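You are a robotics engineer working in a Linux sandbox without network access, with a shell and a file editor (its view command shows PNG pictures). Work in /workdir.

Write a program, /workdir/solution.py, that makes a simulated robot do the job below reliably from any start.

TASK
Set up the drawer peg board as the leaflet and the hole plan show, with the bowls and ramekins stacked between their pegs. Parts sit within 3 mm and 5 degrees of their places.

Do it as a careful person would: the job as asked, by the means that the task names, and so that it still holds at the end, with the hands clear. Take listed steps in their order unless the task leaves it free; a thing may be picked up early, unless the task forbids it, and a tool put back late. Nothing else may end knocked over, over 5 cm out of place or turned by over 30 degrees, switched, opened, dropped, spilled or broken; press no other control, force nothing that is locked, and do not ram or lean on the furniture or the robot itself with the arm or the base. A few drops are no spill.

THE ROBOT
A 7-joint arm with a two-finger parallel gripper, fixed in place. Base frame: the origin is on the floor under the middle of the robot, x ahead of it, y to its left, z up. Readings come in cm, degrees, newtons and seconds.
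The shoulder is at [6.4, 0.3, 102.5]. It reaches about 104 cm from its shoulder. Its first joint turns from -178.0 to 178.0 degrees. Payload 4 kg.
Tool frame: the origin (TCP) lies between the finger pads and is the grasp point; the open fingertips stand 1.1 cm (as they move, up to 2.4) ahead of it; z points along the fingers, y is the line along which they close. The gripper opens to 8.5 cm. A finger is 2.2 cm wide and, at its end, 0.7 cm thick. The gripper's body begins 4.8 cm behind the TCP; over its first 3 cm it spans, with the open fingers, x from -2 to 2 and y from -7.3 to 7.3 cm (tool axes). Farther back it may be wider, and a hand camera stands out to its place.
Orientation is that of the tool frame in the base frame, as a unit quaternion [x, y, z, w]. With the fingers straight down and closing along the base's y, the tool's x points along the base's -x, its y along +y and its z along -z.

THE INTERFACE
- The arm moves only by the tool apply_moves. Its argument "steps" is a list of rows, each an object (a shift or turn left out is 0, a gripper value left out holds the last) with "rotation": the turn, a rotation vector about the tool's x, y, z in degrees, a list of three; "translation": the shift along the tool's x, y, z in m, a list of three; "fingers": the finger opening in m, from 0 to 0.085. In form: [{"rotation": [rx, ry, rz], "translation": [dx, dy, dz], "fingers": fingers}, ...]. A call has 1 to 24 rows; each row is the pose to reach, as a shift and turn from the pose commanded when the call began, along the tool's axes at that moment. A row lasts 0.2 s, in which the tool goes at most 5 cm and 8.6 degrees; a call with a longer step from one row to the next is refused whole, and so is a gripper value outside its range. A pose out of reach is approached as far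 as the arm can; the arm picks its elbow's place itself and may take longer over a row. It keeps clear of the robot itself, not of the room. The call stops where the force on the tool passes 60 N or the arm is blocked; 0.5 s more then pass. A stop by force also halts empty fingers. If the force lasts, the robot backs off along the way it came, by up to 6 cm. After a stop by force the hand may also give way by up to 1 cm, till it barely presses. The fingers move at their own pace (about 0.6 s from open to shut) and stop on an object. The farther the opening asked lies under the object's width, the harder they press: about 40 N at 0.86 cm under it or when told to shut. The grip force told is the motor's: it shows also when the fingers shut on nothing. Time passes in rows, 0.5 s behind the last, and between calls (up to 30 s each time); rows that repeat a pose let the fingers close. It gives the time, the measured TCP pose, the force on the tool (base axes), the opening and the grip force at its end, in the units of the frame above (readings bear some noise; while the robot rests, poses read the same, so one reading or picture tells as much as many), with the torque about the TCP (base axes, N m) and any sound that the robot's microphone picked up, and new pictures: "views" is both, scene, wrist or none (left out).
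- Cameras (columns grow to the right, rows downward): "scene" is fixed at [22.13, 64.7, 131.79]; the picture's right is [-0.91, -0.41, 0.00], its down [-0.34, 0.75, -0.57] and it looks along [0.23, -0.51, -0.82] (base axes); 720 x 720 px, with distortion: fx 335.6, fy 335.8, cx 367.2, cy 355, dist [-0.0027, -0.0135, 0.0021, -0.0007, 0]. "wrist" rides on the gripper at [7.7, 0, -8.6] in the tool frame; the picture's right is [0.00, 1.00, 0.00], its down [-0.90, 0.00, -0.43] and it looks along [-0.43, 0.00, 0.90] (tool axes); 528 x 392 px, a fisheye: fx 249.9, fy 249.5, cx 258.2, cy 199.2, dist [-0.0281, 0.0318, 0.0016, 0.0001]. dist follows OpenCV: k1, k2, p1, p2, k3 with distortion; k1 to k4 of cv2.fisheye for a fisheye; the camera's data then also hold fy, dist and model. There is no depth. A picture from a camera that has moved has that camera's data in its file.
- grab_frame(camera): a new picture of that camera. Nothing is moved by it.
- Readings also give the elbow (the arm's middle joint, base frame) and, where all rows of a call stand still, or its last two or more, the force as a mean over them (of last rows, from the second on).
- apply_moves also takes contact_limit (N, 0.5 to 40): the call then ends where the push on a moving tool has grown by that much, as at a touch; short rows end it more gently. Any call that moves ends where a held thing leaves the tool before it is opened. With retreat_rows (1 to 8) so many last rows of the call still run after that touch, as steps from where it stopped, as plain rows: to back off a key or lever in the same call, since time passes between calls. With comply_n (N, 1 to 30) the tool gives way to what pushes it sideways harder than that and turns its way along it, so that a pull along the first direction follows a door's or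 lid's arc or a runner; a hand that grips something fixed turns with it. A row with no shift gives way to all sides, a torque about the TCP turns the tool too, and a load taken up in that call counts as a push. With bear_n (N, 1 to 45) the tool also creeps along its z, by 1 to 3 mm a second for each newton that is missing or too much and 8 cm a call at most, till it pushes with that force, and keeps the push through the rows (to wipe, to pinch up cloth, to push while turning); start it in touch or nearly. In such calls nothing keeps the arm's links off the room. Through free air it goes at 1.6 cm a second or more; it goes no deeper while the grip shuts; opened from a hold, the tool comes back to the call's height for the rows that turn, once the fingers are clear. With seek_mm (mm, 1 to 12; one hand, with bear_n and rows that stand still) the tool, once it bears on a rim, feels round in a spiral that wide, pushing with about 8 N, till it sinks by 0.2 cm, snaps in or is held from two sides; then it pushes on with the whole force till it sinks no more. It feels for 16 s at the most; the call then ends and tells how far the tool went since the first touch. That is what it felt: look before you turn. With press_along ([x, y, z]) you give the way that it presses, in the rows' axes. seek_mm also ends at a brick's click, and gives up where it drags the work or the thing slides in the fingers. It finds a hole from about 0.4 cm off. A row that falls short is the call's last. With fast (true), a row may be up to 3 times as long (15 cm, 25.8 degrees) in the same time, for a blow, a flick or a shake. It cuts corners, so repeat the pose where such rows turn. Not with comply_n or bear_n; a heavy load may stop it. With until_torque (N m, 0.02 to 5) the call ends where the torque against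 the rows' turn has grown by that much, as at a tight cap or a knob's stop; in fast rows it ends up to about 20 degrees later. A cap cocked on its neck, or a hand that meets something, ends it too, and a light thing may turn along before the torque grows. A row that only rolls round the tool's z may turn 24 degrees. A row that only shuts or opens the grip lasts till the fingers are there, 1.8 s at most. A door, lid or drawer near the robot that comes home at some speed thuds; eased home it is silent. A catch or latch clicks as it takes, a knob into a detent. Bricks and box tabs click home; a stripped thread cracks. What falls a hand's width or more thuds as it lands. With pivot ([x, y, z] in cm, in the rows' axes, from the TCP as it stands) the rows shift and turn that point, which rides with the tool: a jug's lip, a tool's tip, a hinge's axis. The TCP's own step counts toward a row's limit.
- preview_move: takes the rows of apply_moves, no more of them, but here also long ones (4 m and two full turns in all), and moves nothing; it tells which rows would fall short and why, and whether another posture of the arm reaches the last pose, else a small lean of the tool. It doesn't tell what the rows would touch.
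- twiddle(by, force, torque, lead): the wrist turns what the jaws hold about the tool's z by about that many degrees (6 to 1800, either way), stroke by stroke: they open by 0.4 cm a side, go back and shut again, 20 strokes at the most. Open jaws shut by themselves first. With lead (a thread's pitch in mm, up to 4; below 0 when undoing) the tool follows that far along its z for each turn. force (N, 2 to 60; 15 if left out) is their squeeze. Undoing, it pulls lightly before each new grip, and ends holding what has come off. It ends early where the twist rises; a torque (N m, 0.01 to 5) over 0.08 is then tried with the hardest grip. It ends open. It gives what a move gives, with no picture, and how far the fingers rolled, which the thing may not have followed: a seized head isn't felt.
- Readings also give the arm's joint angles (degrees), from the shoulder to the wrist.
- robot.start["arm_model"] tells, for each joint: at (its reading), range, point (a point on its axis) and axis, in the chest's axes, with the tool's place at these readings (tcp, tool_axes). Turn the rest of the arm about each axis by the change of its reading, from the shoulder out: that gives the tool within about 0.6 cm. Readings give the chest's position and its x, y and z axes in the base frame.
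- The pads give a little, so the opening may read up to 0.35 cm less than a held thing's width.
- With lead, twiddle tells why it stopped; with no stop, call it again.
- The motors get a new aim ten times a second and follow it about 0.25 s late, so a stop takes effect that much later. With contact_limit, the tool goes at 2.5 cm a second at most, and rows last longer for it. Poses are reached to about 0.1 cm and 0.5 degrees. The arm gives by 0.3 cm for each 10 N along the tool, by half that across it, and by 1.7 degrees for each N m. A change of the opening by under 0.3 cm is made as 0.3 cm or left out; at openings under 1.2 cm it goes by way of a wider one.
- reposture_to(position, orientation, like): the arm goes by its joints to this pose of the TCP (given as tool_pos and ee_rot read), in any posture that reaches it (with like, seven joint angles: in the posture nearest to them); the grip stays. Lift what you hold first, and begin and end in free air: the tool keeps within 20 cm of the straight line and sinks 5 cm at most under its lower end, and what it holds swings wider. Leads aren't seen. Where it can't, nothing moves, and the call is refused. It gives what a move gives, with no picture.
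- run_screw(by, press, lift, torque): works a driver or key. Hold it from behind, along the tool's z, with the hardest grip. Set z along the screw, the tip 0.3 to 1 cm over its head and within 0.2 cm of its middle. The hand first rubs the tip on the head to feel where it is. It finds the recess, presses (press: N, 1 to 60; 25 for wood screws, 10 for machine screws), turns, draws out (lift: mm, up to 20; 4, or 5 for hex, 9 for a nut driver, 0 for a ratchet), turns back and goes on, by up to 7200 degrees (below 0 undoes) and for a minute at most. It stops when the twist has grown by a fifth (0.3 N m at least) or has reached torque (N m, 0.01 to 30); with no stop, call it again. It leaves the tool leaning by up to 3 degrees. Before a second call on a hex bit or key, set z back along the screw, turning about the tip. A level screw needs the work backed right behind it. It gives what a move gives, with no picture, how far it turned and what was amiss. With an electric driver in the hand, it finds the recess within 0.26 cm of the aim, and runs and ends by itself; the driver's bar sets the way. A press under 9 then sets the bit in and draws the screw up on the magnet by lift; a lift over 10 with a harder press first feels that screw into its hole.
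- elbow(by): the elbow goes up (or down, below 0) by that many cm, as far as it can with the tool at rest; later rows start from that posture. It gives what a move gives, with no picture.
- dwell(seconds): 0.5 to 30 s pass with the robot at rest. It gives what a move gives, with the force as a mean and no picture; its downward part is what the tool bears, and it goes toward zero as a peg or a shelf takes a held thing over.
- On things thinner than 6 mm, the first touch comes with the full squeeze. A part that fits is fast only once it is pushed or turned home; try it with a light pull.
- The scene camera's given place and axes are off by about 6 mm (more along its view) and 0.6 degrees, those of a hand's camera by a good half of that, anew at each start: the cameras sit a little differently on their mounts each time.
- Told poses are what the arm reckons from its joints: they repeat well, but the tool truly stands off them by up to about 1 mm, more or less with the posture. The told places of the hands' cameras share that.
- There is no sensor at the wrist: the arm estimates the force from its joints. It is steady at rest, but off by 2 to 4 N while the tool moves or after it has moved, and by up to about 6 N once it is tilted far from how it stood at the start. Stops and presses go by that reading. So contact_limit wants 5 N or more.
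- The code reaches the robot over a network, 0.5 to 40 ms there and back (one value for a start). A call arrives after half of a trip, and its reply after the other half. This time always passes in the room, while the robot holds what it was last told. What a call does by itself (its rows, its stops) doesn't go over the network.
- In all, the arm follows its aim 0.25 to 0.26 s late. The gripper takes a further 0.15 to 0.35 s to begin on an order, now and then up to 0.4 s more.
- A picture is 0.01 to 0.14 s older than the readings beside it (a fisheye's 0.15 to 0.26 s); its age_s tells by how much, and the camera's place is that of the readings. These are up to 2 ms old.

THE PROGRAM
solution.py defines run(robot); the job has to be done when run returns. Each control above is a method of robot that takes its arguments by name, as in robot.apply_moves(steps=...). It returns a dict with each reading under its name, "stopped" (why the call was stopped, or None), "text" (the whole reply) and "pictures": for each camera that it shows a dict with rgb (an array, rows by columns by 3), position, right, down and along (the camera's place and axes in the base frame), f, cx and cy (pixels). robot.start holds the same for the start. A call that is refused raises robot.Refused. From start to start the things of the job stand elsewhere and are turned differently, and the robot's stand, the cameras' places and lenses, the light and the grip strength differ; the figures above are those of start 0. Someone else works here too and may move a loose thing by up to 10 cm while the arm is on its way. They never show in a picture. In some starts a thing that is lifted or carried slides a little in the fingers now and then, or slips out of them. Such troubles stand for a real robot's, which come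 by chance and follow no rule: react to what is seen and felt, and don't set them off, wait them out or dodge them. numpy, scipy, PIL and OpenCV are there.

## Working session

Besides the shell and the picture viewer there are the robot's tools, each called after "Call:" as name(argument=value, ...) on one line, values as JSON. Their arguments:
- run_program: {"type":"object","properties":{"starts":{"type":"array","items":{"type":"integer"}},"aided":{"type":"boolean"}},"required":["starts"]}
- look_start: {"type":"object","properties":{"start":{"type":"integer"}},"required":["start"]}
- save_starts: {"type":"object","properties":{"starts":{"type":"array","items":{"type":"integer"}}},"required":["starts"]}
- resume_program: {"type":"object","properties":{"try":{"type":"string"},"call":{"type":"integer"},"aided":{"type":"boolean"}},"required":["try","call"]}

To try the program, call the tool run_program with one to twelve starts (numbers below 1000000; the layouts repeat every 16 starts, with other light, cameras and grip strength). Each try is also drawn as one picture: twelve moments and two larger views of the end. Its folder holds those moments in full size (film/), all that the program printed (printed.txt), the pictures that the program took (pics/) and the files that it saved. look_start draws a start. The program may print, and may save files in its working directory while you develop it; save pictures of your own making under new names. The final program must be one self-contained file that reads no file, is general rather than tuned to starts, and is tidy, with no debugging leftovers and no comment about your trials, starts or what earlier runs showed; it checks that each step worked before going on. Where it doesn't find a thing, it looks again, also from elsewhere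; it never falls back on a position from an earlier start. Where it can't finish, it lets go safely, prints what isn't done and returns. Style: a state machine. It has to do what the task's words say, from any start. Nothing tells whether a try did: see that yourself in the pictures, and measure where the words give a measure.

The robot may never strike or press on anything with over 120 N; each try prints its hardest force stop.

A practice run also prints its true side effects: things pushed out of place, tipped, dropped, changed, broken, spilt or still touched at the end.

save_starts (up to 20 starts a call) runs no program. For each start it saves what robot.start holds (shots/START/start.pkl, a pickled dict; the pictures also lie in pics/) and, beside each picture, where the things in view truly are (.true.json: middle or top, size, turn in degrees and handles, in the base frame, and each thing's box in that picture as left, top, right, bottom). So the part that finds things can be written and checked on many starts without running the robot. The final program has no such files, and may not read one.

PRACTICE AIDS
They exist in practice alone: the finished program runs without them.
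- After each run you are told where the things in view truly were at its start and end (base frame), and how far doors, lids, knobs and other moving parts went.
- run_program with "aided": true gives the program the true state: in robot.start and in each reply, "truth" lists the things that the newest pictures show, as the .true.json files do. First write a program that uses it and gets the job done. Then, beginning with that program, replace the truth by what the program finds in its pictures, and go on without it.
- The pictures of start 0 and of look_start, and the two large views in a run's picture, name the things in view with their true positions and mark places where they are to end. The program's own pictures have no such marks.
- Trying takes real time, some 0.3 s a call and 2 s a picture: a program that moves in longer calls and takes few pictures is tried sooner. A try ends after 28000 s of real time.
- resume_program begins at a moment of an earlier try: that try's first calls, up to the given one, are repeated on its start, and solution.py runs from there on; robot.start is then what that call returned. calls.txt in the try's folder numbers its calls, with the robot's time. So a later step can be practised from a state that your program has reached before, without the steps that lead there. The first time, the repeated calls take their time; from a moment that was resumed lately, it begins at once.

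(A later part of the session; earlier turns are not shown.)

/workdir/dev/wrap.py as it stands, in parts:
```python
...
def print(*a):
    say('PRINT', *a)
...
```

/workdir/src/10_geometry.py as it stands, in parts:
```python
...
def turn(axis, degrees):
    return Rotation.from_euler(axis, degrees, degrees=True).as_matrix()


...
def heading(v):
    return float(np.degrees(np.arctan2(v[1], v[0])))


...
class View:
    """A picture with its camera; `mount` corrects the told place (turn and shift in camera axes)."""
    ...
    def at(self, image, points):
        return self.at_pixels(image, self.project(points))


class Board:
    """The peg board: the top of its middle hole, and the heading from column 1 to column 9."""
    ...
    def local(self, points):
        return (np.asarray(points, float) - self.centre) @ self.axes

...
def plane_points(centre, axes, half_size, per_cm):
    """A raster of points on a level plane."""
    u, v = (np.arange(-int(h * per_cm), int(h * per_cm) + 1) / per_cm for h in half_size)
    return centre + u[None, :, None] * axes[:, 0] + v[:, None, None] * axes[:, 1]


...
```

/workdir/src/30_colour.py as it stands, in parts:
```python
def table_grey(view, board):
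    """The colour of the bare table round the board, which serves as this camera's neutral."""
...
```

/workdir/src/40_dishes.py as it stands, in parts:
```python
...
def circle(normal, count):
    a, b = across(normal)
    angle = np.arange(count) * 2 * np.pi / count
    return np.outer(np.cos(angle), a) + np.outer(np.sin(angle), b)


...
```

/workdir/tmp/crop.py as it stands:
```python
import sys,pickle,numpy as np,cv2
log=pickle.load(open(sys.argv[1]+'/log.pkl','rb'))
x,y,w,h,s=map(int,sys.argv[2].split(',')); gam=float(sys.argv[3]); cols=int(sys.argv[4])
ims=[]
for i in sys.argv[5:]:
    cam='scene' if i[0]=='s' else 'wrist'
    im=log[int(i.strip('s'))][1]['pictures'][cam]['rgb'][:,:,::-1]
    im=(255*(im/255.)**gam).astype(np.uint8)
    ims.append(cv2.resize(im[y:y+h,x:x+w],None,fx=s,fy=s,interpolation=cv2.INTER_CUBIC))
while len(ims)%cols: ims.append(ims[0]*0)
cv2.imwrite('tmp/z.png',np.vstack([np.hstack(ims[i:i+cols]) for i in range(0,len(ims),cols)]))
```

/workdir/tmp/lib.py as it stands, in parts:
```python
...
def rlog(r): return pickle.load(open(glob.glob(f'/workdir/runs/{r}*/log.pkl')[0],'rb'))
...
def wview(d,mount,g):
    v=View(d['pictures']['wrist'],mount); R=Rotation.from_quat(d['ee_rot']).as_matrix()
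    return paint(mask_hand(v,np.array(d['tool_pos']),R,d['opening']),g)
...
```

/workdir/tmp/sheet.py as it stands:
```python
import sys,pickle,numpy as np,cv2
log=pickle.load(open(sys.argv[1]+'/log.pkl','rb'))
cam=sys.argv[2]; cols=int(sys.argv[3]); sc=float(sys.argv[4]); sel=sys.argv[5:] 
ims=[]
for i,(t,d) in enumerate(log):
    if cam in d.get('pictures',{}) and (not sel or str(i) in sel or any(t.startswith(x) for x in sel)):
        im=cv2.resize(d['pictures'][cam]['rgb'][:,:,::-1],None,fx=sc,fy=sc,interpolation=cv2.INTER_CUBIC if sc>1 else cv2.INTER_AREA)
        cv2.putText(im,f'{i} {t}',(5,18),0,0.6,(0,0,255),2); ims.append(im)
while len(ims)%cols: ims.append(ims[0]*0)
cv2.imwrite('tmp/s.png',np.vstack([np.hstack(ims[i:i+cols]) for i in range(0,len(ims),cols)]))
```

Call:
run_program(starts=[5,10], aided=true)

```text
start 5: the program ran to its end; ended at 185 s after 87 calls; force stops 0; side effects: none; picture: runs/010_start5/film.png
truly, at the start (base frame, cm): drawer peg board middle [39.6, 38.5, 74.7], turned -48.0 degrees; drawer peg middle [9.0, 46.8, 78.9], turned -45.0 degrees; drawer peg middle [12.0, 43.8, 78.9], turned -45.0 degrees; drawer peg middle [14.9, 40.8, 78.9], turned -45.0 degrees; drawer peg middle [17.9, 37.9, 78.9], turned -45.0 degrees; drawer peg middle [20.9, 34.9, 78.9], turned -45.0 degrees; drawer peg middle [23.8, 31.9, 78.9], turned -45.0 degrees; drawer peg middle [26.8, 28.9, 78.9], turned -45.0 degrees; drawer peg middle [29.7, 25.9, 78.9], turned -45.0 degrees; drawer peg middle [32.7, 23.0, 78.9], turned -45.0 degrees; drawer peg middle [35.7, 20.0, 78.9], turned -45.0 degrees; drawer peg middle [38.6, 17.0, 78.9], turned -45.0 degrees; drawer peg middle [41.6, 14.0, 78.9], turned -45.0 degrees;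 blue dessert bowl middle [15.6, 55.3, 76.6], turned -46.0 degrees; blue dessert bowl middle [25.7, 65.2, 76.6], turned -50.0 degrees; teal dip bowl middle [52.7, 15.0, 76.0], turned -46.0 degrees
truly, at the end (base frame, cm): drawer peg board middle [39.9, 38.2, 74.7], turned -48.0 degrees; drawer peg middle [9.0, 46.8, 78.9], turned -45.0 degrees; drawer peg middle [12.0, 43.8, 78.9], turned -45.0 degrees; drawer peg middle [14.9, 40.8, 78.9], turned -45.0 degrees; drawer peg middle [17.9, 37.9, 78.9], turned -45.0 degrees; drawer peg middle [20.9, 34.9, 78.9], turned -45.0 degrees; drawer peg middle [23.8, 31.9, 78.9], turned -45.0 degrees; drawer peg middle [36.3, 32.8, 76.5], turned -23.0 degrees; drawer peg middle [29.7, 25.9, 78.9], turned -45.0 degrees; drawer peg middle [32.7, 23.0, 78.9], turned -45.0 degrees; drawer peg middle [35.7, 20.0, 78.9], turned -45.0 degrees; drawer peg middle [38.6, 17.0, 78.9], turned -45.0 degrees; drawer peg middle [41.6, 14.0, 78.9], turned -45.0 degrees; blue dessert bowl middle [15.6, 55.3, 76.6], turned -46.0 degrees; blue dessert bowl middle [25.7, 65.2, 76.6], turned -50.0 degrees; teal dip bowl middle [52.7, 15.0, 76.0], turned -46.0 degrees
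PRINT cal [ 0.07 -0.16  0.07] [ 0.01  0.01  0.1  -0.12  0.72  0.9   0.14] 0.13 [43, 33, 41, 34, 44]

start 10: the program ran to its end; ended at 80 s after 47 calls; force stops 0; side effects: pb peg5 is still touched; picture: runs/010_start10/film.png
truly, at the start (base frame, cm): drawer peg board middle [57.8, 5.6, 74.7], turned -89.0 degrees; drawer peg middle [36.4, 32.9, 78.9], turned -90.0 degrees; drawer peg middle [36.4, 28.7, 78.9], turned -90.0 degrees; drawer peg middle [36.4, 24.5, 78.9], turned -90.0 degrees; drawer peg middle [36.4, 20.3, 78.9], turned -90.0 degrees; drawer peg middle [36.4, 16.1, 78.9], turned -90.0 degrees; drawer peg middle [36.5, 11.9, 78.9], turned -90.0 degrees; drawer peg middle [36.5, 7.7, 78.9], turned -90.0 degrees; drawer peg middle [36.5, 3.5, 78.9], turned -90.0 degrees; drawer peg middle [36.5, -0.7, 78.9], turned -90.0 degrees; drawer peg middle [36.6, -4.9, 78.9], turned -90.0 degrees; drawer peg middle [36.6, -9.1, 78.9], turned -90.0 degrees; drawer peg middle [36.6, -13.3, 78.9], turned -90.0 degrees; blue dessert bowl middle [47.2, 32.3, 76.6], turned -84.0 degrees; blue dessert bowl middle [67.1, 35.4, 76.6], turned -91.0 degrees; teal dip bowl middle [47.8, -20.2, 76.0], turned -86.0 degrees
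truly, at the end (base frame, cm): drawer peg board middle [57.8, 5.6, 74.7], turned -89.0 degrees; drawer peg middle [36.4, 32.9, 78.9], turned -90.0 degrees; drawer peg middle [36.4, 28.7, 78.9], turned -90.0 degrees; drawer peg middle [36.4, 24.5, 78.9], turned -90.0 degrees; drawer peg middle [36.4, 20.3, 78.9], turned -90.0 degrees; drawer peg middle [36.4, 16.1, 78.9], turned -90.0 degrees; drawer peg middle [54.3, 5.5, 79.0], turned -89.0 degrees; drawer peg middle [36.5, 7.7, 78.9], turned -90.0 degrees; drawer peg middle [36.5, 3.5, 78.9], turned -90.0 degrees; drawer peg middle [36.5, -0.7, 78.9], turned -90.0 degrees; drawer peg middle [36.6, -4.9, 78.9], turned -90.0 degrees; drawer peg middle [36.6, -9.1, 78.9], turned -90.0 degrees; drawer peg middle [36.6, -13.3, 78.9], turned -90.0 degrees; blue dessert bowl middle [47.2, 32.3, 76.6], turned -84.0 degrees; blue dessert bowl middle [67.1, 35.4, 76.6], turned -91.0 degrees; teal dip bowl middle [47.8, -20.2, 76.0], turned -86.0 degrees
PRINT cal [ 0.11 -0.01  0.43] [-0.01 -0.06 -0.43  1.09 -0.57 -0.59 -0.41] 0.11 [45, 35, 44, 35, 44]
options)
    ~~~~~~~^^^^^^^^^^^^^^^^^^^^^^^^^^^^^^^^^^^^^^^^^^^
  File "solution.py", line 588, in go
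    raise Halted(stopped or "the arm fell short")
<run_path>.Halted: the arm fell short
```

```bash
cd /workdir; cut -c1-420 runs/010_start5/log.txt | sed -n '8,200p'
```

```text
PRINT cal [ 0.07 -0.16  0.07] [ 0.01  0.01  0.1  -0.12  0.72  0.9   0.14] 0.13 [43, 33, 41, 34, 44]
MOUNT [0.001212809252778064, -0.0027936469609016828, 0.001279015066155362, 0.00983341672664706, 0.005806667608457343, 0.10107926662903752] [39.802969838246106, 38.68360350544573, 75.53388280184983] [-48.47244173980629]
  [8] apply_ n=6 t=30.0 p=[35.34, 34.7, 99.56] F=[1.0, 0.2, -0.7] op=8.52 q=[38, 23, -16, 88, 6, 70, -14]   
  [9] elbow n=0 t=30.8 p=[35.35, 34.7, 99.53] F=[1.0, 0.2, -0.8] op=8.52 q=[38, 23, -16, 88, 6, 70, -14]   ['out of reach, approached as far as the arm can: row 1']
  [10] preview_move {'stopped': None, 'text': 'every row is in reach', 'every row is in reach': ''}
  [11] preview_move {'stopped': None, 'text': 'would fall short: row 1 (row 1: joint 4 at its end (1 is at the shoulder); short by 32.6 cm and 0.0 degrees; no clear posture reaches the last pose from here)', 'would fall short': 'row 1 (row 1: joint 4 at its end (1 is at the shoulder); short by 32.6 cm and 0.0 degrees; no clear posture reaches the last pose from here)'}
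  [12] preview_move {'stopped': None, 'text': 'every row is in reach', 'every row is in reach': ''}
  [13] preview_move {'stopped': None, 'text': 'every row is in reach', 'every row is in reach': ''}
  [14] preview_move {'stopped': None, 'text': 'every row is in reach', 'every row is in reach': ''}
  [15] preview_move {'stopped': None, 'text': 'every row is in reach', 'every row is in reach': ''}
  [16] preview_move {'stopped': None, 'text': 'every row is in reach', 'every row is in reach': ''}
  [17] preview_move {'stopped': None, 'text': 'every row is in reach', 'every row is in reach': ''}
  [18] preview_move {'stopped': None, 'text': 'every row is in reach', 'every row is in reach': ''}
  [19] preview_move {'stopped': None, 'text': 'every row is in reach', 'every row is in reach': ''}
  [20] preview_move {'stopped': None, 'text': 'every row is in reach', 'every row is in reach': ''}
  [21] preview_move {'stopped': None, 'text': 'every row is in reach', 'every row is in reach': ''}
  [22] preview_move {'stopped': None, 'text': 'every row is in reach', 'every row is in reach': ''}
  [23] preview_move {'stopped': None, 'text': "would fall short: row 1 (row 1: the arm would meet the robot's body; short by 5.9 cm and 10.0 degrees; another posture of the arm reaches the last pose)", 'would fall short': "row 1 (row 1: the arm would meet the robot's body; short by 5.9 cm and 10.0 degrees; another posture of the arm reaches the last pose)"}
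  [24] preview_move {'stopped': None, 'text': 'every row is in reach', 'every row is in reach': ''}
  [25] preview_move {'stopped': None, 'text': 'every row is in reach', 'every row is in reach': ''}
slack 25.63
  [26] apply_ n=14 t=34.5 p=[10.64, 57.37, 98.23] F=[1.6, 0.9, -0.9] op=8.52 q=[68, 24, -24, 100, 24, 30, -23] PIC  
  [27] apply_ n=7 t=36.5 p=[15.65, 56.72, 98.25] F=[0.8, 1.3, -1.0] op=8.52 q=[59, 24, -28, 100, 21, 30, -14] PIC  
slack 38.39
  [28] apply_ n=12 t=39.5 p=[34.06, 36.58, 98.08] F=[1.4, 0.3, -0.9] op=8.52 q=[40, 7, -15, 125, 17, 14, -19] PIC  
  [29] apply_ n=7 t=41.5 p=[37.8, 33.39, 98.05] F=[0.8, 1.1, -1.6] op=8.52 q=[22, 8, -25, 124, 1, 14, 4] PIC  
slack 33.57
  [30] apply_ n=12 t=44.4 p=[52.99, 13.39, 98.22] F=[0.1, 0.0, -0.7] op=8.52 q=[10, 12, -8, 115, 9, 24, -12] PIC  
  [31] apply_ n=7 t=46.4 p=[54.12, 8.51, 98.26] F=[-0.4, 1.0, -1.7] op=8.52 q=[-2, 12, -12, 115, 1, 24, 4] PIC  
  [32] apply_ n=9 t=48.8 p=[44.24, 6.28, 100.51] F=[1.6, 1.4, -0.5] op=8.52 q=[0, 12, -11, 102, 2, 64, -2] PIC  
  [33] apply_ n=12 t=51.8 p=[29.19, 27.77, 100.53] F=[1.5, -0.5, -0.7] op=8.52 q=[24, 10, -30, 105, 6, 63, -5] PIC  
  [34] apply_ n=12 t=55.2 p=[7.17, 44.03, 100.58] F=[1.4, 0.5, -1.8] op=8.52 q=[59, 24, -43, 92, 18, 69, -16] PIC  
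11 pegs
  [35] apply_ n=9 t=57.6 p=[26.79, 28.87, 95.4] F=[0.5, 0.0, -0.9] op=3.4 q=[29, 15, -31, 110, 9, 57, -9]   
  [36] apply_ n=7 t=59.5 p=[26.76, 28.91, 87.87] F=[0.3, 0.0, -0.7] op=3.4 q=[33, 23, -28, 117, 15, 44, -14] PIC  
  [37] apply_ n=2 t=60.5 p=[26.78, 28.9, 86.25] F=[0.4, 0.3, 0.8] op=3.4 q=[34, 25, -27, 118, 17, 41, -16]   
  [38] apply_ n=9 t=62.8 p=[26.79, 28.91, 82.64] F=[0.3, 0.1, 0.1] op=3.4 q=[36, 29, -24, 120, 20, 34, -19]   
  [39] apply_ n=2 t=64.2 p=[26.79, 28.91, 82.64] F=[0.4, 0.0, 0.1] op=1.96 q=[36, 29, -24, 120, 20, 34, -19]   
  [40] apply_ n=5 t=65.7 p=[26.78, 28.9, 92.96] F=[0.4, 0.0, -1.6] op=1.96 q=[29, 18, -32, 112, 12, 53, -11]   
  [41] apply_ n=6 t=67.4 p=[36.8, 36.03, 93.04] F=[0.3, -0.6, -1.1] op=1.96 q=[31, 32, -28, 90, 16, 62, -8]   
  [42] apply_ n=7 t=69.4 p=[36.81, 36.09, 87.01] F=[0.4, 0.6, -0.8] op=1.96 q=[33, 36, -26, 95, 19, 53, -10] PIC  
   held [ 0.   -0.02 -0.08] [-0.03  0.27] [1.   0.58 0.43] tip [ 0.01 -0.01  8.17]
   board 42 [0.   0.01 0.01] 0.02
  [43] apply_ n=3 t=70.6 p=[36.79, 35.95, 84.76] F=[1.1, 0.4, 0.4] op=1.96 q=[33, 38, -25, 97, 20, 50, -11]   
  [44] apply_ n=7 t=72.6 p=[36.84, 36.03, 83.99] F=[1.6, 0.6, 0.8] op=1.96 q=[34, 39, -24, 97, 20, 49, -12]   
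===  push (0, 0) tip at [0.04 0.02 0.27]
  [45] apply_ n=13 t=75.7 p=[36.86, 36.03, 82.74] F=[-0.8, -1.1, 10.6] op=1.96 q=[34, 40, -24, 98, 21, 47, -12]   
   tip at [ 0.05 -0.01 -0.98]
  [46] apply_ n=12 t=78.6 p=[36.9, 36.14, 82.11] F=[-0.4, -2.1, 16.1] op=1.96 q=[34, 40, -24, 98, 21, 46, -12]   
   tip at [ 0.14  0.16 -1.61]
  [47] apply_ n=4 t=80.0 p=[36.91, 36.14, 82.12] F=[0.6, -1.2, 9.1] op=1.96 q=[34, 40, -24, 98, 21, 46, -12]   
   tip at [ 0.12  0.15 -1.6 ]
  [48] apply_ n=4 t=81.3 p=[36.9, 36.14, 82.12] F=[1.5, 0.1, 3.3] op=1.96 q=[34, 40, -24, 98, 21, 46, -12]   
   tip at [ 0.11  0.15 -1.6 ]
  [49] apply_ n=4 t=82.6 p=[36.87, 36.07, 82.33] F=[1.6, 1.1, -1.5] op=1.96 q=[34, 40, -24, 98, 21, 46, -12]   
   tip at [ 0.08  0.08 -1.39]
  [50] apply_ n=4 t=84.0 p=[36.84, 36.01, 82.61] F=[1.8, 1.3, -3.1] op=1.96 q=[34, 40, -24, 98, 21, 46, -12]   
   tip at [ 0.04  0.03 -1.11]
  [51] apply_ n=4 t=85.3 p=[36.85, 36.05, 83.04] F=[1.2, -0.4, -2.3] op=1.96 q=[34, 40, -24, 98, 21, 47, -12]   
   tip at [ 0.05  0.04 -0.68]
  [52] apply_ n=6 t=87.0 p=[36.8, 36.07, 85.04] F=[1.1, 0.6, -3.0] op=1.96 q=[33, 38, -25, 96, 20, 50, -11]   
  [53] apply_ n=5 t=88.5 p=[36.8, 36.01, 86.94] F=[0.7, -0.2, -1.2] op=1.96 q=[33, 36, -26, 95, 18, 53, -10] PIC  
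   held [ 0.4  -0.03 -0.24] [-0.08 -5.37] [1.   0.04 0.43] tip [-0.47 -0.01  7.97]
   board 43 [ 0.   -0.02  0.  ] 0.04
  [54] apply_ n=3 t=89.8 p=[37.17, 36.41, 84.6] F=[0.6, 0.7, -1.1] op=1.96 q=[34, 38, -24, 96, 20, 50, -11]   
  [55] apply_ n=7 t=91.7 p=[37.17, 36.36, 83.73] F=[0.9, -0.7, -0.1] op=1.96 q=[34, 39, -24, 96, 20, 49, -11]   
===  feel (0.08, 0) tip at [ 0.09 -0.02  0.22]
  [56] apply_ n=13 t=94.3 p=[37.18, 36.36, 83.11] F=[0.0, -0.2, 0.6] op=1.96 q=[34, 40, -24, 96, 20, 48, -11]  stopped in row 10: the force on the tool changed by as much as was asked; the commanded pose now lies on the row's line, as far along as the tool got ["stopped in row 10: the force on the tool changed by as much as was asked; the commanded pose now lies on the row's line, as far along as the tool got"]
   tip at [ 0.1  -0.02 -0.4 ]
  [57] apply_ n=6 t=96.0 p=[37.14, 36.39, 85.12] F=[1.1, 0.8, -1.6] op=1.96 q=[34, 38, -24, 96, 19, 51, -11]   
  [58] apply_ n=5 t=97.5 p=[36.8, 35.96, 87.03] F=[1.0, 0.5, -1.5] op=1.96 q=[33, 36, -25, 95, 18, 53, -10] PIC  
   held [ 0.39 -0.05 -0.22] [-0.05 -5.67] [1.   0.   0.43] tip [-0.53 -0.03  7.99]
   board 43 [-0.01 -0.   -0.01] 0.03
  [59] apply_ n=3 t=98.8 p=[37.08, 36.55, 84.54] F=[0.3, -0.4, 0.5] op=1.96 q=[34, 39, -24, 96, 19, 50, -11]   
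  [60] apply_ n=7 t=100.7 p=[37.18, 36.52, 83.72] F=[1.1, 1.4, 0.2] op=1.96 q=[34, 39, -24, 96, 20, 49, -11]   
===  feel (0, 0.1) tip at [0.06 0.08 0.21]
  [61] apply_ n=13 t=103.5 p=[37.14, 36.58, 83.11] F=[0.4, 1.7, -0.4] op=1.96 q=[34, 40, -23, 96, 20, 48, -11]  stopped in row 11: the force on the tool changed by as much as was asked; the commanded pose now lies on the row's line, as far along as the tool got ["stopped in row 11: the force on the tool changed by as much as was asked; the commanded pose now lies on the row's line, as far along as the tool got"]
   tip at [ 0.01  0.15 -0.4 ]
  [62] apply_ n=6 t=105.2 p=[37.15, 36.52, 85.11] F=[2.0, 0.4, -1.9] op=1.96 q=[34, 38, -24, 95, 19, 51, -10]   
  [63] apply_ n=5 t=106.7 p=[36.75, 36.03, 86.98] F=[0.9, 0.0, -2.0] op=1.96 q=[33, 36, -25, 95, 18, 53, -10] PIC  
   held [ 0.28 -0.02 -0.34] [-0.16 -5.22] [1.   0.   0.39] tip [-0.58  0.01  7.87]
   board 43 [-0.   -0.03  0.  ] 0.01
  [64] apply_ n=3 t=108.0 p=[37.05, 36.46, 84.46] F=[0.8, 0.0, -1.0] op=1.96 q=[34, 38, -24, 96, 19, 50, -11]   
  [65] apply_ n=7 t=110.0 p=[36.97, 36.48, 83.6] F=[1.3, 0.0, -0.3] op=1.96 q=[35, 39, -23, 96, 20, 48, -11]   
===  feel (-0.13, 0) tip at [-0.15  0.01  0.19]
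  [66] apply_ n=13 t=112.6 p=[37.0, 36.5, 83.1] F=[0.7, 0.1, 0.5] op=1.96 q=[35, 40, -23, 97, 20, 48, -11]  stopped in row 10: the force on the tool changed by as much as was asked; the commanded pose now lies on the row's line, as far along as the tool got ["stopped in row 10: the force on the tool changed by as much as was asked; the commanded pose now lies on the row's line, as far along as the tool got"]
   tip at [-0.14  0.03 -0.31]
  [67] apply_ n=6 t=114.3 p=[37.0, 36.47, 85.07] F=[0.5, -0.6, -3.0] op=1.96 q=[34, 38, -24, 96, 19, 50, -10]   
  [68] apply_ n=5 t=115.8 p=[36.73, 36.0, 86.97] F=[0.6, 0.7, -2.6] op=1.96 q=[34, 36, -25, 95, 18, 53, -10] PIC  
   held [ 0.13  0.   -0.48] [-0.02 -4.66] [1.   0.12 0.36] tip [-0.63  0.01  7.75]
   board 43 [ 0.   -0.02  0.02] 0.01
  [69] apply_ n=3 t=117.1 p=[37.48, 36.53, 84.33] F=[0.0, -0.7, -0.7] op=1.96 q=[34, 39, -23, 95, 19, 50, -10]   
  [70] apply_ n=7 t=119.0 p=[37.4, 36.52, 83.53] F=[1.0, -0.8, -0.3] op=1.96 q=[34, 40, -23, 96, 19, 49, -10]   
===  seek (0.25, 0) tip at [ 0.25 -0.01  0.23]
  [71] apply_ n=2 t=125.7 p=[36.87, 36.36, 82.11] F=[1.1, -0.2, 1.3] op=1.96 q=[36, 40, -22, 98, 20, 46, -12]  stopped in row 2: it sank and bears again, or is held from two sides; the commanded pose is now the measured one ['the tool went since the first touch: [-0.52, -0.17, -0.99]', 'stopped in row 2: it sank and bears again, or is held from two sides; the commanded pose is now the measured one']
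   tip at [-0.2  -0.22 -1.19]
  [72] apply_ n=6 t=127.5 p=[36.94, 36.34, 84.11] F=[-0.2, 1.0, -2.4] op=1.96 q=[35, 38, -23, 97, 19, 49, -11]   
  [73] apply_ n=5 t=129.0 p=[36.78, 36.01, 86.98] F=[0.5, -0.2, -2.3] op=1.96 q=[34, 36, -24, 95, 17, 53, -10] PIC  
   held [ 0.21 -0.01 -0.59] [-0.15 -4.41] [1.   0.   0.36] tip [-0.51  0.01  7.64]
   board 43 [-0.01 -0.02  0.01] 0.01
  [74] apply_ n=3 t=130.2 p=[36.88, 36.69, 84.24] F=[0.6, -0.7, -1.1] op=1.96 q=[35, 38, -23, 96, 19, 49, -11]   
  [75] apply_ n=7 t=132.2 p=[36.91, 36.75, 83.43] F=[1.5, -1.1, 0.0] op=1.96 q=[36, 39, -22, 96, 19, 48, -11]   
===  seek (-0.2, 0.25) tip at [-0.15  0.3   0.24]
  [76] apply_ n=2 t=149.5 p=[36.77, 37.25, 82.89] F=[-3.2, -2.0, 6.9] op=1.96 q=[36, 40, -22, 96, 19, 48, -11]   ['the tool went since the first touch: [-0.13, 0.55, -0.19]']
   tip at [-0.32  0.82 -0.3 ]
  [77] apply_ n=6 t=151.2 p=[36.9, 37.14, 84.51] F=[0.5, -0.6, -2.4] op=1.96 q=[36, 38, -22, 95, 18, 50, -11]   
  [78] apply_ n=5 t=152.8 p=[36.92, 35.92, 86.7] F=[-0.2, 0.0, -2.0] op=1.96 q=[34, 36, -23, 96, 17, 52, -9] PIC  
   held [-0.16 -0.02  1.39] [ 0.14 -0.8 ] [0.17 0.   0.32] tip [-0.32 -0.03  9.65]
   board 43 [-0.01  0.01 -0.02] 0.01
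  [79] apply_ n=3 t=154.1 p=[36.95, 36.31, 86.17] F=[0.1, 0.0, -0.7] op=1.96 q=[35, 36, -23, 95, 17, 52, -10]   
  [80] apply_ n=7 t=156.0 p=[37.03, 36.27, 85.42] F=[0.1, -0.1, 0.2] op=1.96 q=[35, 37, -23, 96, 18, 51, -10]   
===  seek (0, 0) tip at [ 0.05 -0.02  0.26]
  [81] apply_ n=2 t=175.1 p=[37.15, 35.63, 81.75] F=[1.7, 5.3, 7.3] op=1.96 q=[35, 40, -20, 99, 19, 44, -11]   ['the tool went since the first touch: [0.17, -0.63, -0.18]']
   tip at [ 0.26 -0.54 -3.42]
  [82] apply_ n=6 t=176.9 p=[37.03, 35.34, 83.24] F=[0.7, -0.4, -2.6] op=1.96 q=[35, 38, -21, 98, 18, 47, -10]   
  [83] apply_ n=2 t=177.8 p=[38.09, 37.25, 83.43] F=[0.2, -0.9, -1.0] op=1.96 q=[36, 41, -21, 92, 18, 51, -9]   
  [84] apply_ n=2 t=179.1 p=[38.2, 37.19, 83.43] F=[0.0, -0.7, -1.0] op=3.44 q=[36, 41, -21, 92, 18, 51, -9]   
  [85] apply_ n=4 t=180.5 p=[38.27, 37.36, 91.45] F=[-0.2, -0.4, -1.6] op=3.44 q=[35, 35, -23, 87, 15, 63, -6]   
  [86] apply_ n=8 t=182.6 p=[28.59, 39.37, 97.36] F=[1.5, -0.5, -0.9] op=3.44 q=[47, 17, -21, 104, 16, 49, -35] PIC  
  [87] apply_ n=9 t=185.0 p=[39.16, 27.36, 97.4] F=[-0.1, 0.6, -1.6] op=3.44 q=[23, 13, -19, 109, 6, 45, -4] PIC  
```

```bash
cd /workdir; cut -c1-250 runs/010_start10/log.txt | sed -n '38,62p'
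```

```text
  [33] apply_ n=12 t=52.0 p=[42.85, 4.44, 100.48] F=[2.7, -0.4, -1.4] op=8.53 q=[1, 9, -7, 104, 1, 63, -1] PIC  
  [34] apply_ n=12 t=55.3 p=[36.72, 31.16, 100.48] F=[2.6, 0.1, -0.7] op=8.53 q=[28, 19, -24, 93, 9, 66, -8] PIC  
12 pegs
  [35] apply_ n=7 t=57.3 p=[36.41, 11.87, 95.3] F=[2.1, 1.4, 0.0] op=3.43 q=[9, 10, -14, 115, 3, 56, -2]   
  [36] apply_ n=7 t=59.2 p=[36.38, 11.92, 87.82] F=[1.0, 1.1, -1.0] op=3.43 q=[11, 18, -13, 122, 6, 40, -5] PIC  
  [37] apply_ n=2 t=60.2 p=[36.4, 11.85, 86.19] F=[0.8, 0.1, 0.9] op=3.43 q=[11, 20, -12, 124, 6, 37, -6]   
  [38] apply_ n=9 t=62.5 p=[36.46, 11.84, 82.51] F=[1.6, 0.1, -1.2] op=3.43 q=[13, 25, -10, 126, 8, 30, -8]   
  [39] apply_ n=2 t=63.8 p=[36.46, 11.84, 82.52] F=[1.6, 0.1, -0.9] op=2.0 q=[13, 25, -10, 126, 8, 30, -8]   
  [40] apply_ n=5 t=65.3 p=[36.43, 11.83, 92.88] F=[1.2, -0.3, -0.9] op=2.0 q=[10, 12, -14, 118, 3, 51, -3]   
  [41] apply_ n=7 t=67.2 p=[54.07, 5.42, 92.92] F=[2.1, 1.2, -2.2] op=2.0 q=[0, 30, -9, 89, 5, 61, 12]   
  [42] apply_ n=7 t=69.1 p=[54.11, 5.5, 86.98] F=[2.2, 0.7, 0.3] op=2.0 q=[1, 35, -8, 94, 6, 52, 11] PIC  
   held [ 0.07  0.08 -0.07] [ 0.41 -0.2 ] [1.   0.62 0.39] tip [-0.01  0.01  8.12]
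   board 41 [ 0.01 -0.    0.01] 0.02
  [43] apply_ n=3 t=70.3 p=[54.03, 5.42, 84.6] F=[1.4, 0.0, -1.2] op=2.0 q=[1, 37, -8, 95, 6, 49, 10]   
  [44] apply_ n=7 t=72.2 p=[54.14, 5.49, 83.8] F=[1.4, 0.9, -1.6] op=2.0 q=[1, 38, -8, 95, 6, 48, 10]   
===  push (0, 0) tip at [0.04 0.03 0.2 ]
  [45] apply_ n=13 t=75.3 p=[54.12, 5.46, 82.64] F=[0.2, 0.3, 9.3] op=2.0 q=[1, 39, -8, 96, 7, 46, 10]   
   tip at [ 0.01 -0.02 -0.96]
  [46] apply_ n=12 t=78.2 p=[54.28, 5.55, 82.59] F=[-3.0, -1.1, 27.4] op=2.0 q=[1, 39, -8, 96, 7, 45, 10]   
   tip at [ 0.25  0.1  -1.01]
  [47] apply_ n=4 t=79.5 p=[54.27, 5.55, 82.6] F=[-0.8, -0.4, 20.4] op=2.0 q=[1, 39, -8, 96, 6, 45, 10]   
options)
    ~~~~~~~^^^^^^^^^^^^^^^^^^^^^^^^^^^^^^^^^^^^^^^^^^^
  File "solution.py", line 588, in go
    raise Halted(stopped or "the arm fell short")
```

```bash
cd /workdir; python3 tmp/crop.py runs/010_start5 200,130,120,200,3 0.6 5 42 53 63 73 78; python3 tmp/sheet.py runs/010_start5 wrist 3 0.9 far near lying; python3 -c "
import cv2,numpy as np; im=cv2.imread('tmp/s.png'); h=353; cv2.imwrite('tmp/s1.png', im[:h*3])"
```

```text
(no output)
```

View /workdir/tmp/z.png

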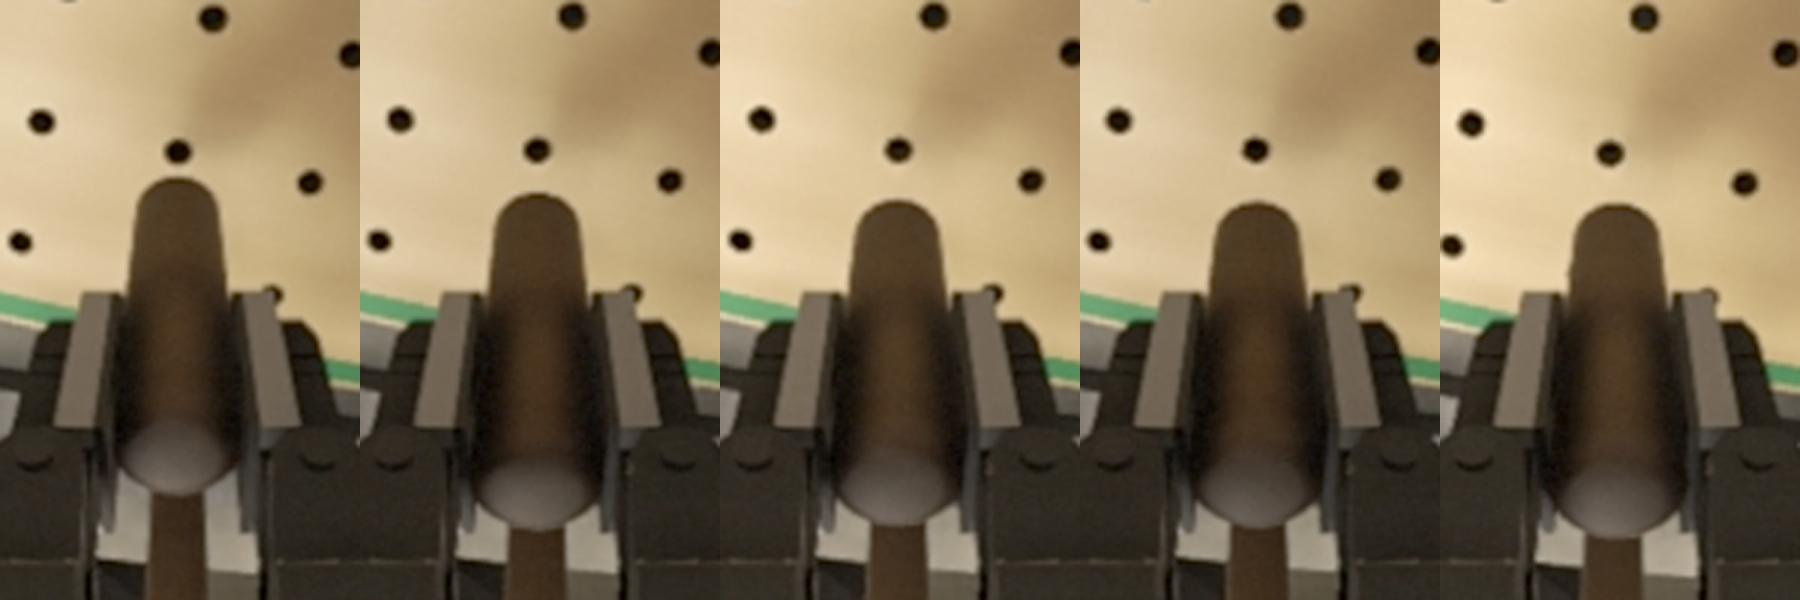

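View /workdir/tmp/s1.png

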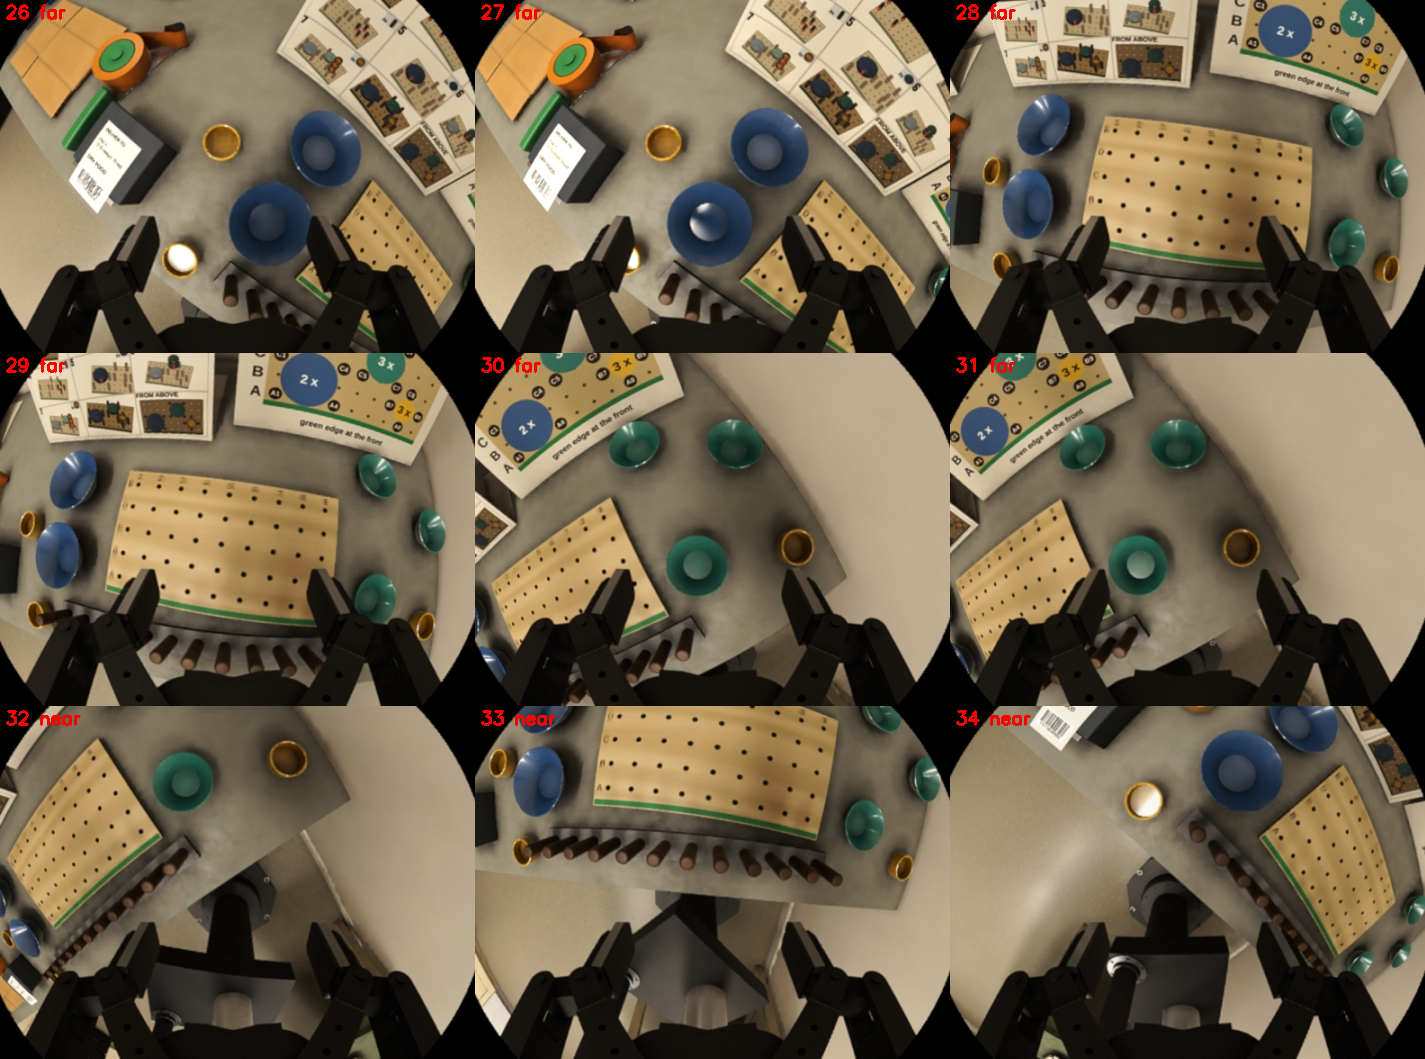

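```bash
cd /workdir; cat > src/45_stereo.py <<'EOF'


def raised_points(left, right, table, lowest=2.5):
    """Points of whatever stands up from the table, from two views taken side by side at one height."""
    per_cm, spare, depth = 4, 8, 64
    base = right.place - left.place
    axes = turn("z", heading(base))
    middle = np.array([*left.place[:2], table]) + 20 * axes[:, 1]
    points = plane_points(middle, axes, (70, 50), per_cm)
    images, sights = zip(*(view.at(cv2.cvtColor(view.rgb, cv2.COLOR_RGB2GRAY), points) for view in (left, right)))
    matcher = cv2.StereoSGBM_create(-spare, depth, 7, 400, 3000, disp12MaxDiff=1, uniquenessRatio=15,
                                    speckleWindowSize=150, speckleRange=1, mode=cv2.STEREO_SGBM_MODE_HH)
    shift = matcher.compute(*(image.astype(np.uint8) for image in images)) / 16.0
    rows, columns = np.indices(shift.shape)
    partner = rows, np.clip(columns - np.round(shift).astype(int), 0, columns.max())
    sights = [cv2.erode(sight.astype(np.uint8), np.ones((9, 9), np.uint8)) > 0 for sight in sights]
    a, b = (cv2.Sobel(image, -1, 1, 0) / 8 for image in (images[0], images[1][partner]))
    power = cv2.blur(a * a + b * b, (7, 7))
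    sure = sights[0] & sights[1][partner] & (np.abs(a) > 3) & (2 * cv2.blur(a * b, (7, 7)) > 0.85 * power) & (shift > 0)
    part = shift[sure] / (shift[sure] + per_cm * np.linalg.norm(base))
    found = points[sure] + part[:, None] * (left.place - points[sure])
    cells, counts = np.unique(np.round(found / 1.5), axis=0, return_counts=True)
    found = 1.5 * cells[counts >= 6]
    return found[found[:, 2] > table + lowest]
EOF
cat >> tmp/lib.py <<'EOF'
import re
def rmount(r):
    t=[l for l in open(glob.glob(f'/workdir/runs/{r}*/log.txt')[0]) if l.startswith('MOUNT')][-1]
    m,c,y=[json.loads(x) for x in re.findall(r'\[.*?\]',t)]
    return np.array(m),Board(c,y[0])
EOF
cat > tmp/t10.py <<'EOF'
exec(open('tmp/lib.py').read())
ims=[]
for r in ('010_start5','010_start10'):
    L=rlog(r); m,B=rmount(r); g=table_grey(View(L[3][1]['pictures']['wrist'],m),B)
    vs=[wview(d,m,g) for t,d in L if t=='far']
    t0=time.time()
    P=np.concatenate([raised_points(vs[k],vs[k+1],B.centre[2]-1.5) for k in (0,2,4)]); print(time.time()-t0,len(P))
    Q=B.local(P); Q[:,2]+=1.5
    im=np.full((500,800,3),255,np.uint8)
    cv2.rectangle(im,(450-92,300-52),(450+92,300+55),(0,0,0))
    for q in Q[np.argsort(Q[:,2])]:
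        c=cv2.applyColorMap(np.uint8([[min(255,q[2]*12)]]),cv2.COLORMAP_JET)[0,0].tolist()
        cv2.circle(im,(int(450+5*q[0]),int(300-5*q[1])),3,c,-1)
    im2=np.full((200,800,3),255,np.uint8)
    for q in Q: cv2.circle(im2,(int(300+7*q[1]),int(190-7*q[2])),2,(255,0,0) if q[0]<-40 else (0,0,255) if q[0]<0 else (0,160,0),-1)
    ims.append(np.vstack([im,im2]))
cv2.imwrite('tmp/z.png',np.hstack(ims))
EOF
python3 tmp/t10.py
```

```text
0.5168557167053223 1204
0.41370224952697754 1512
```

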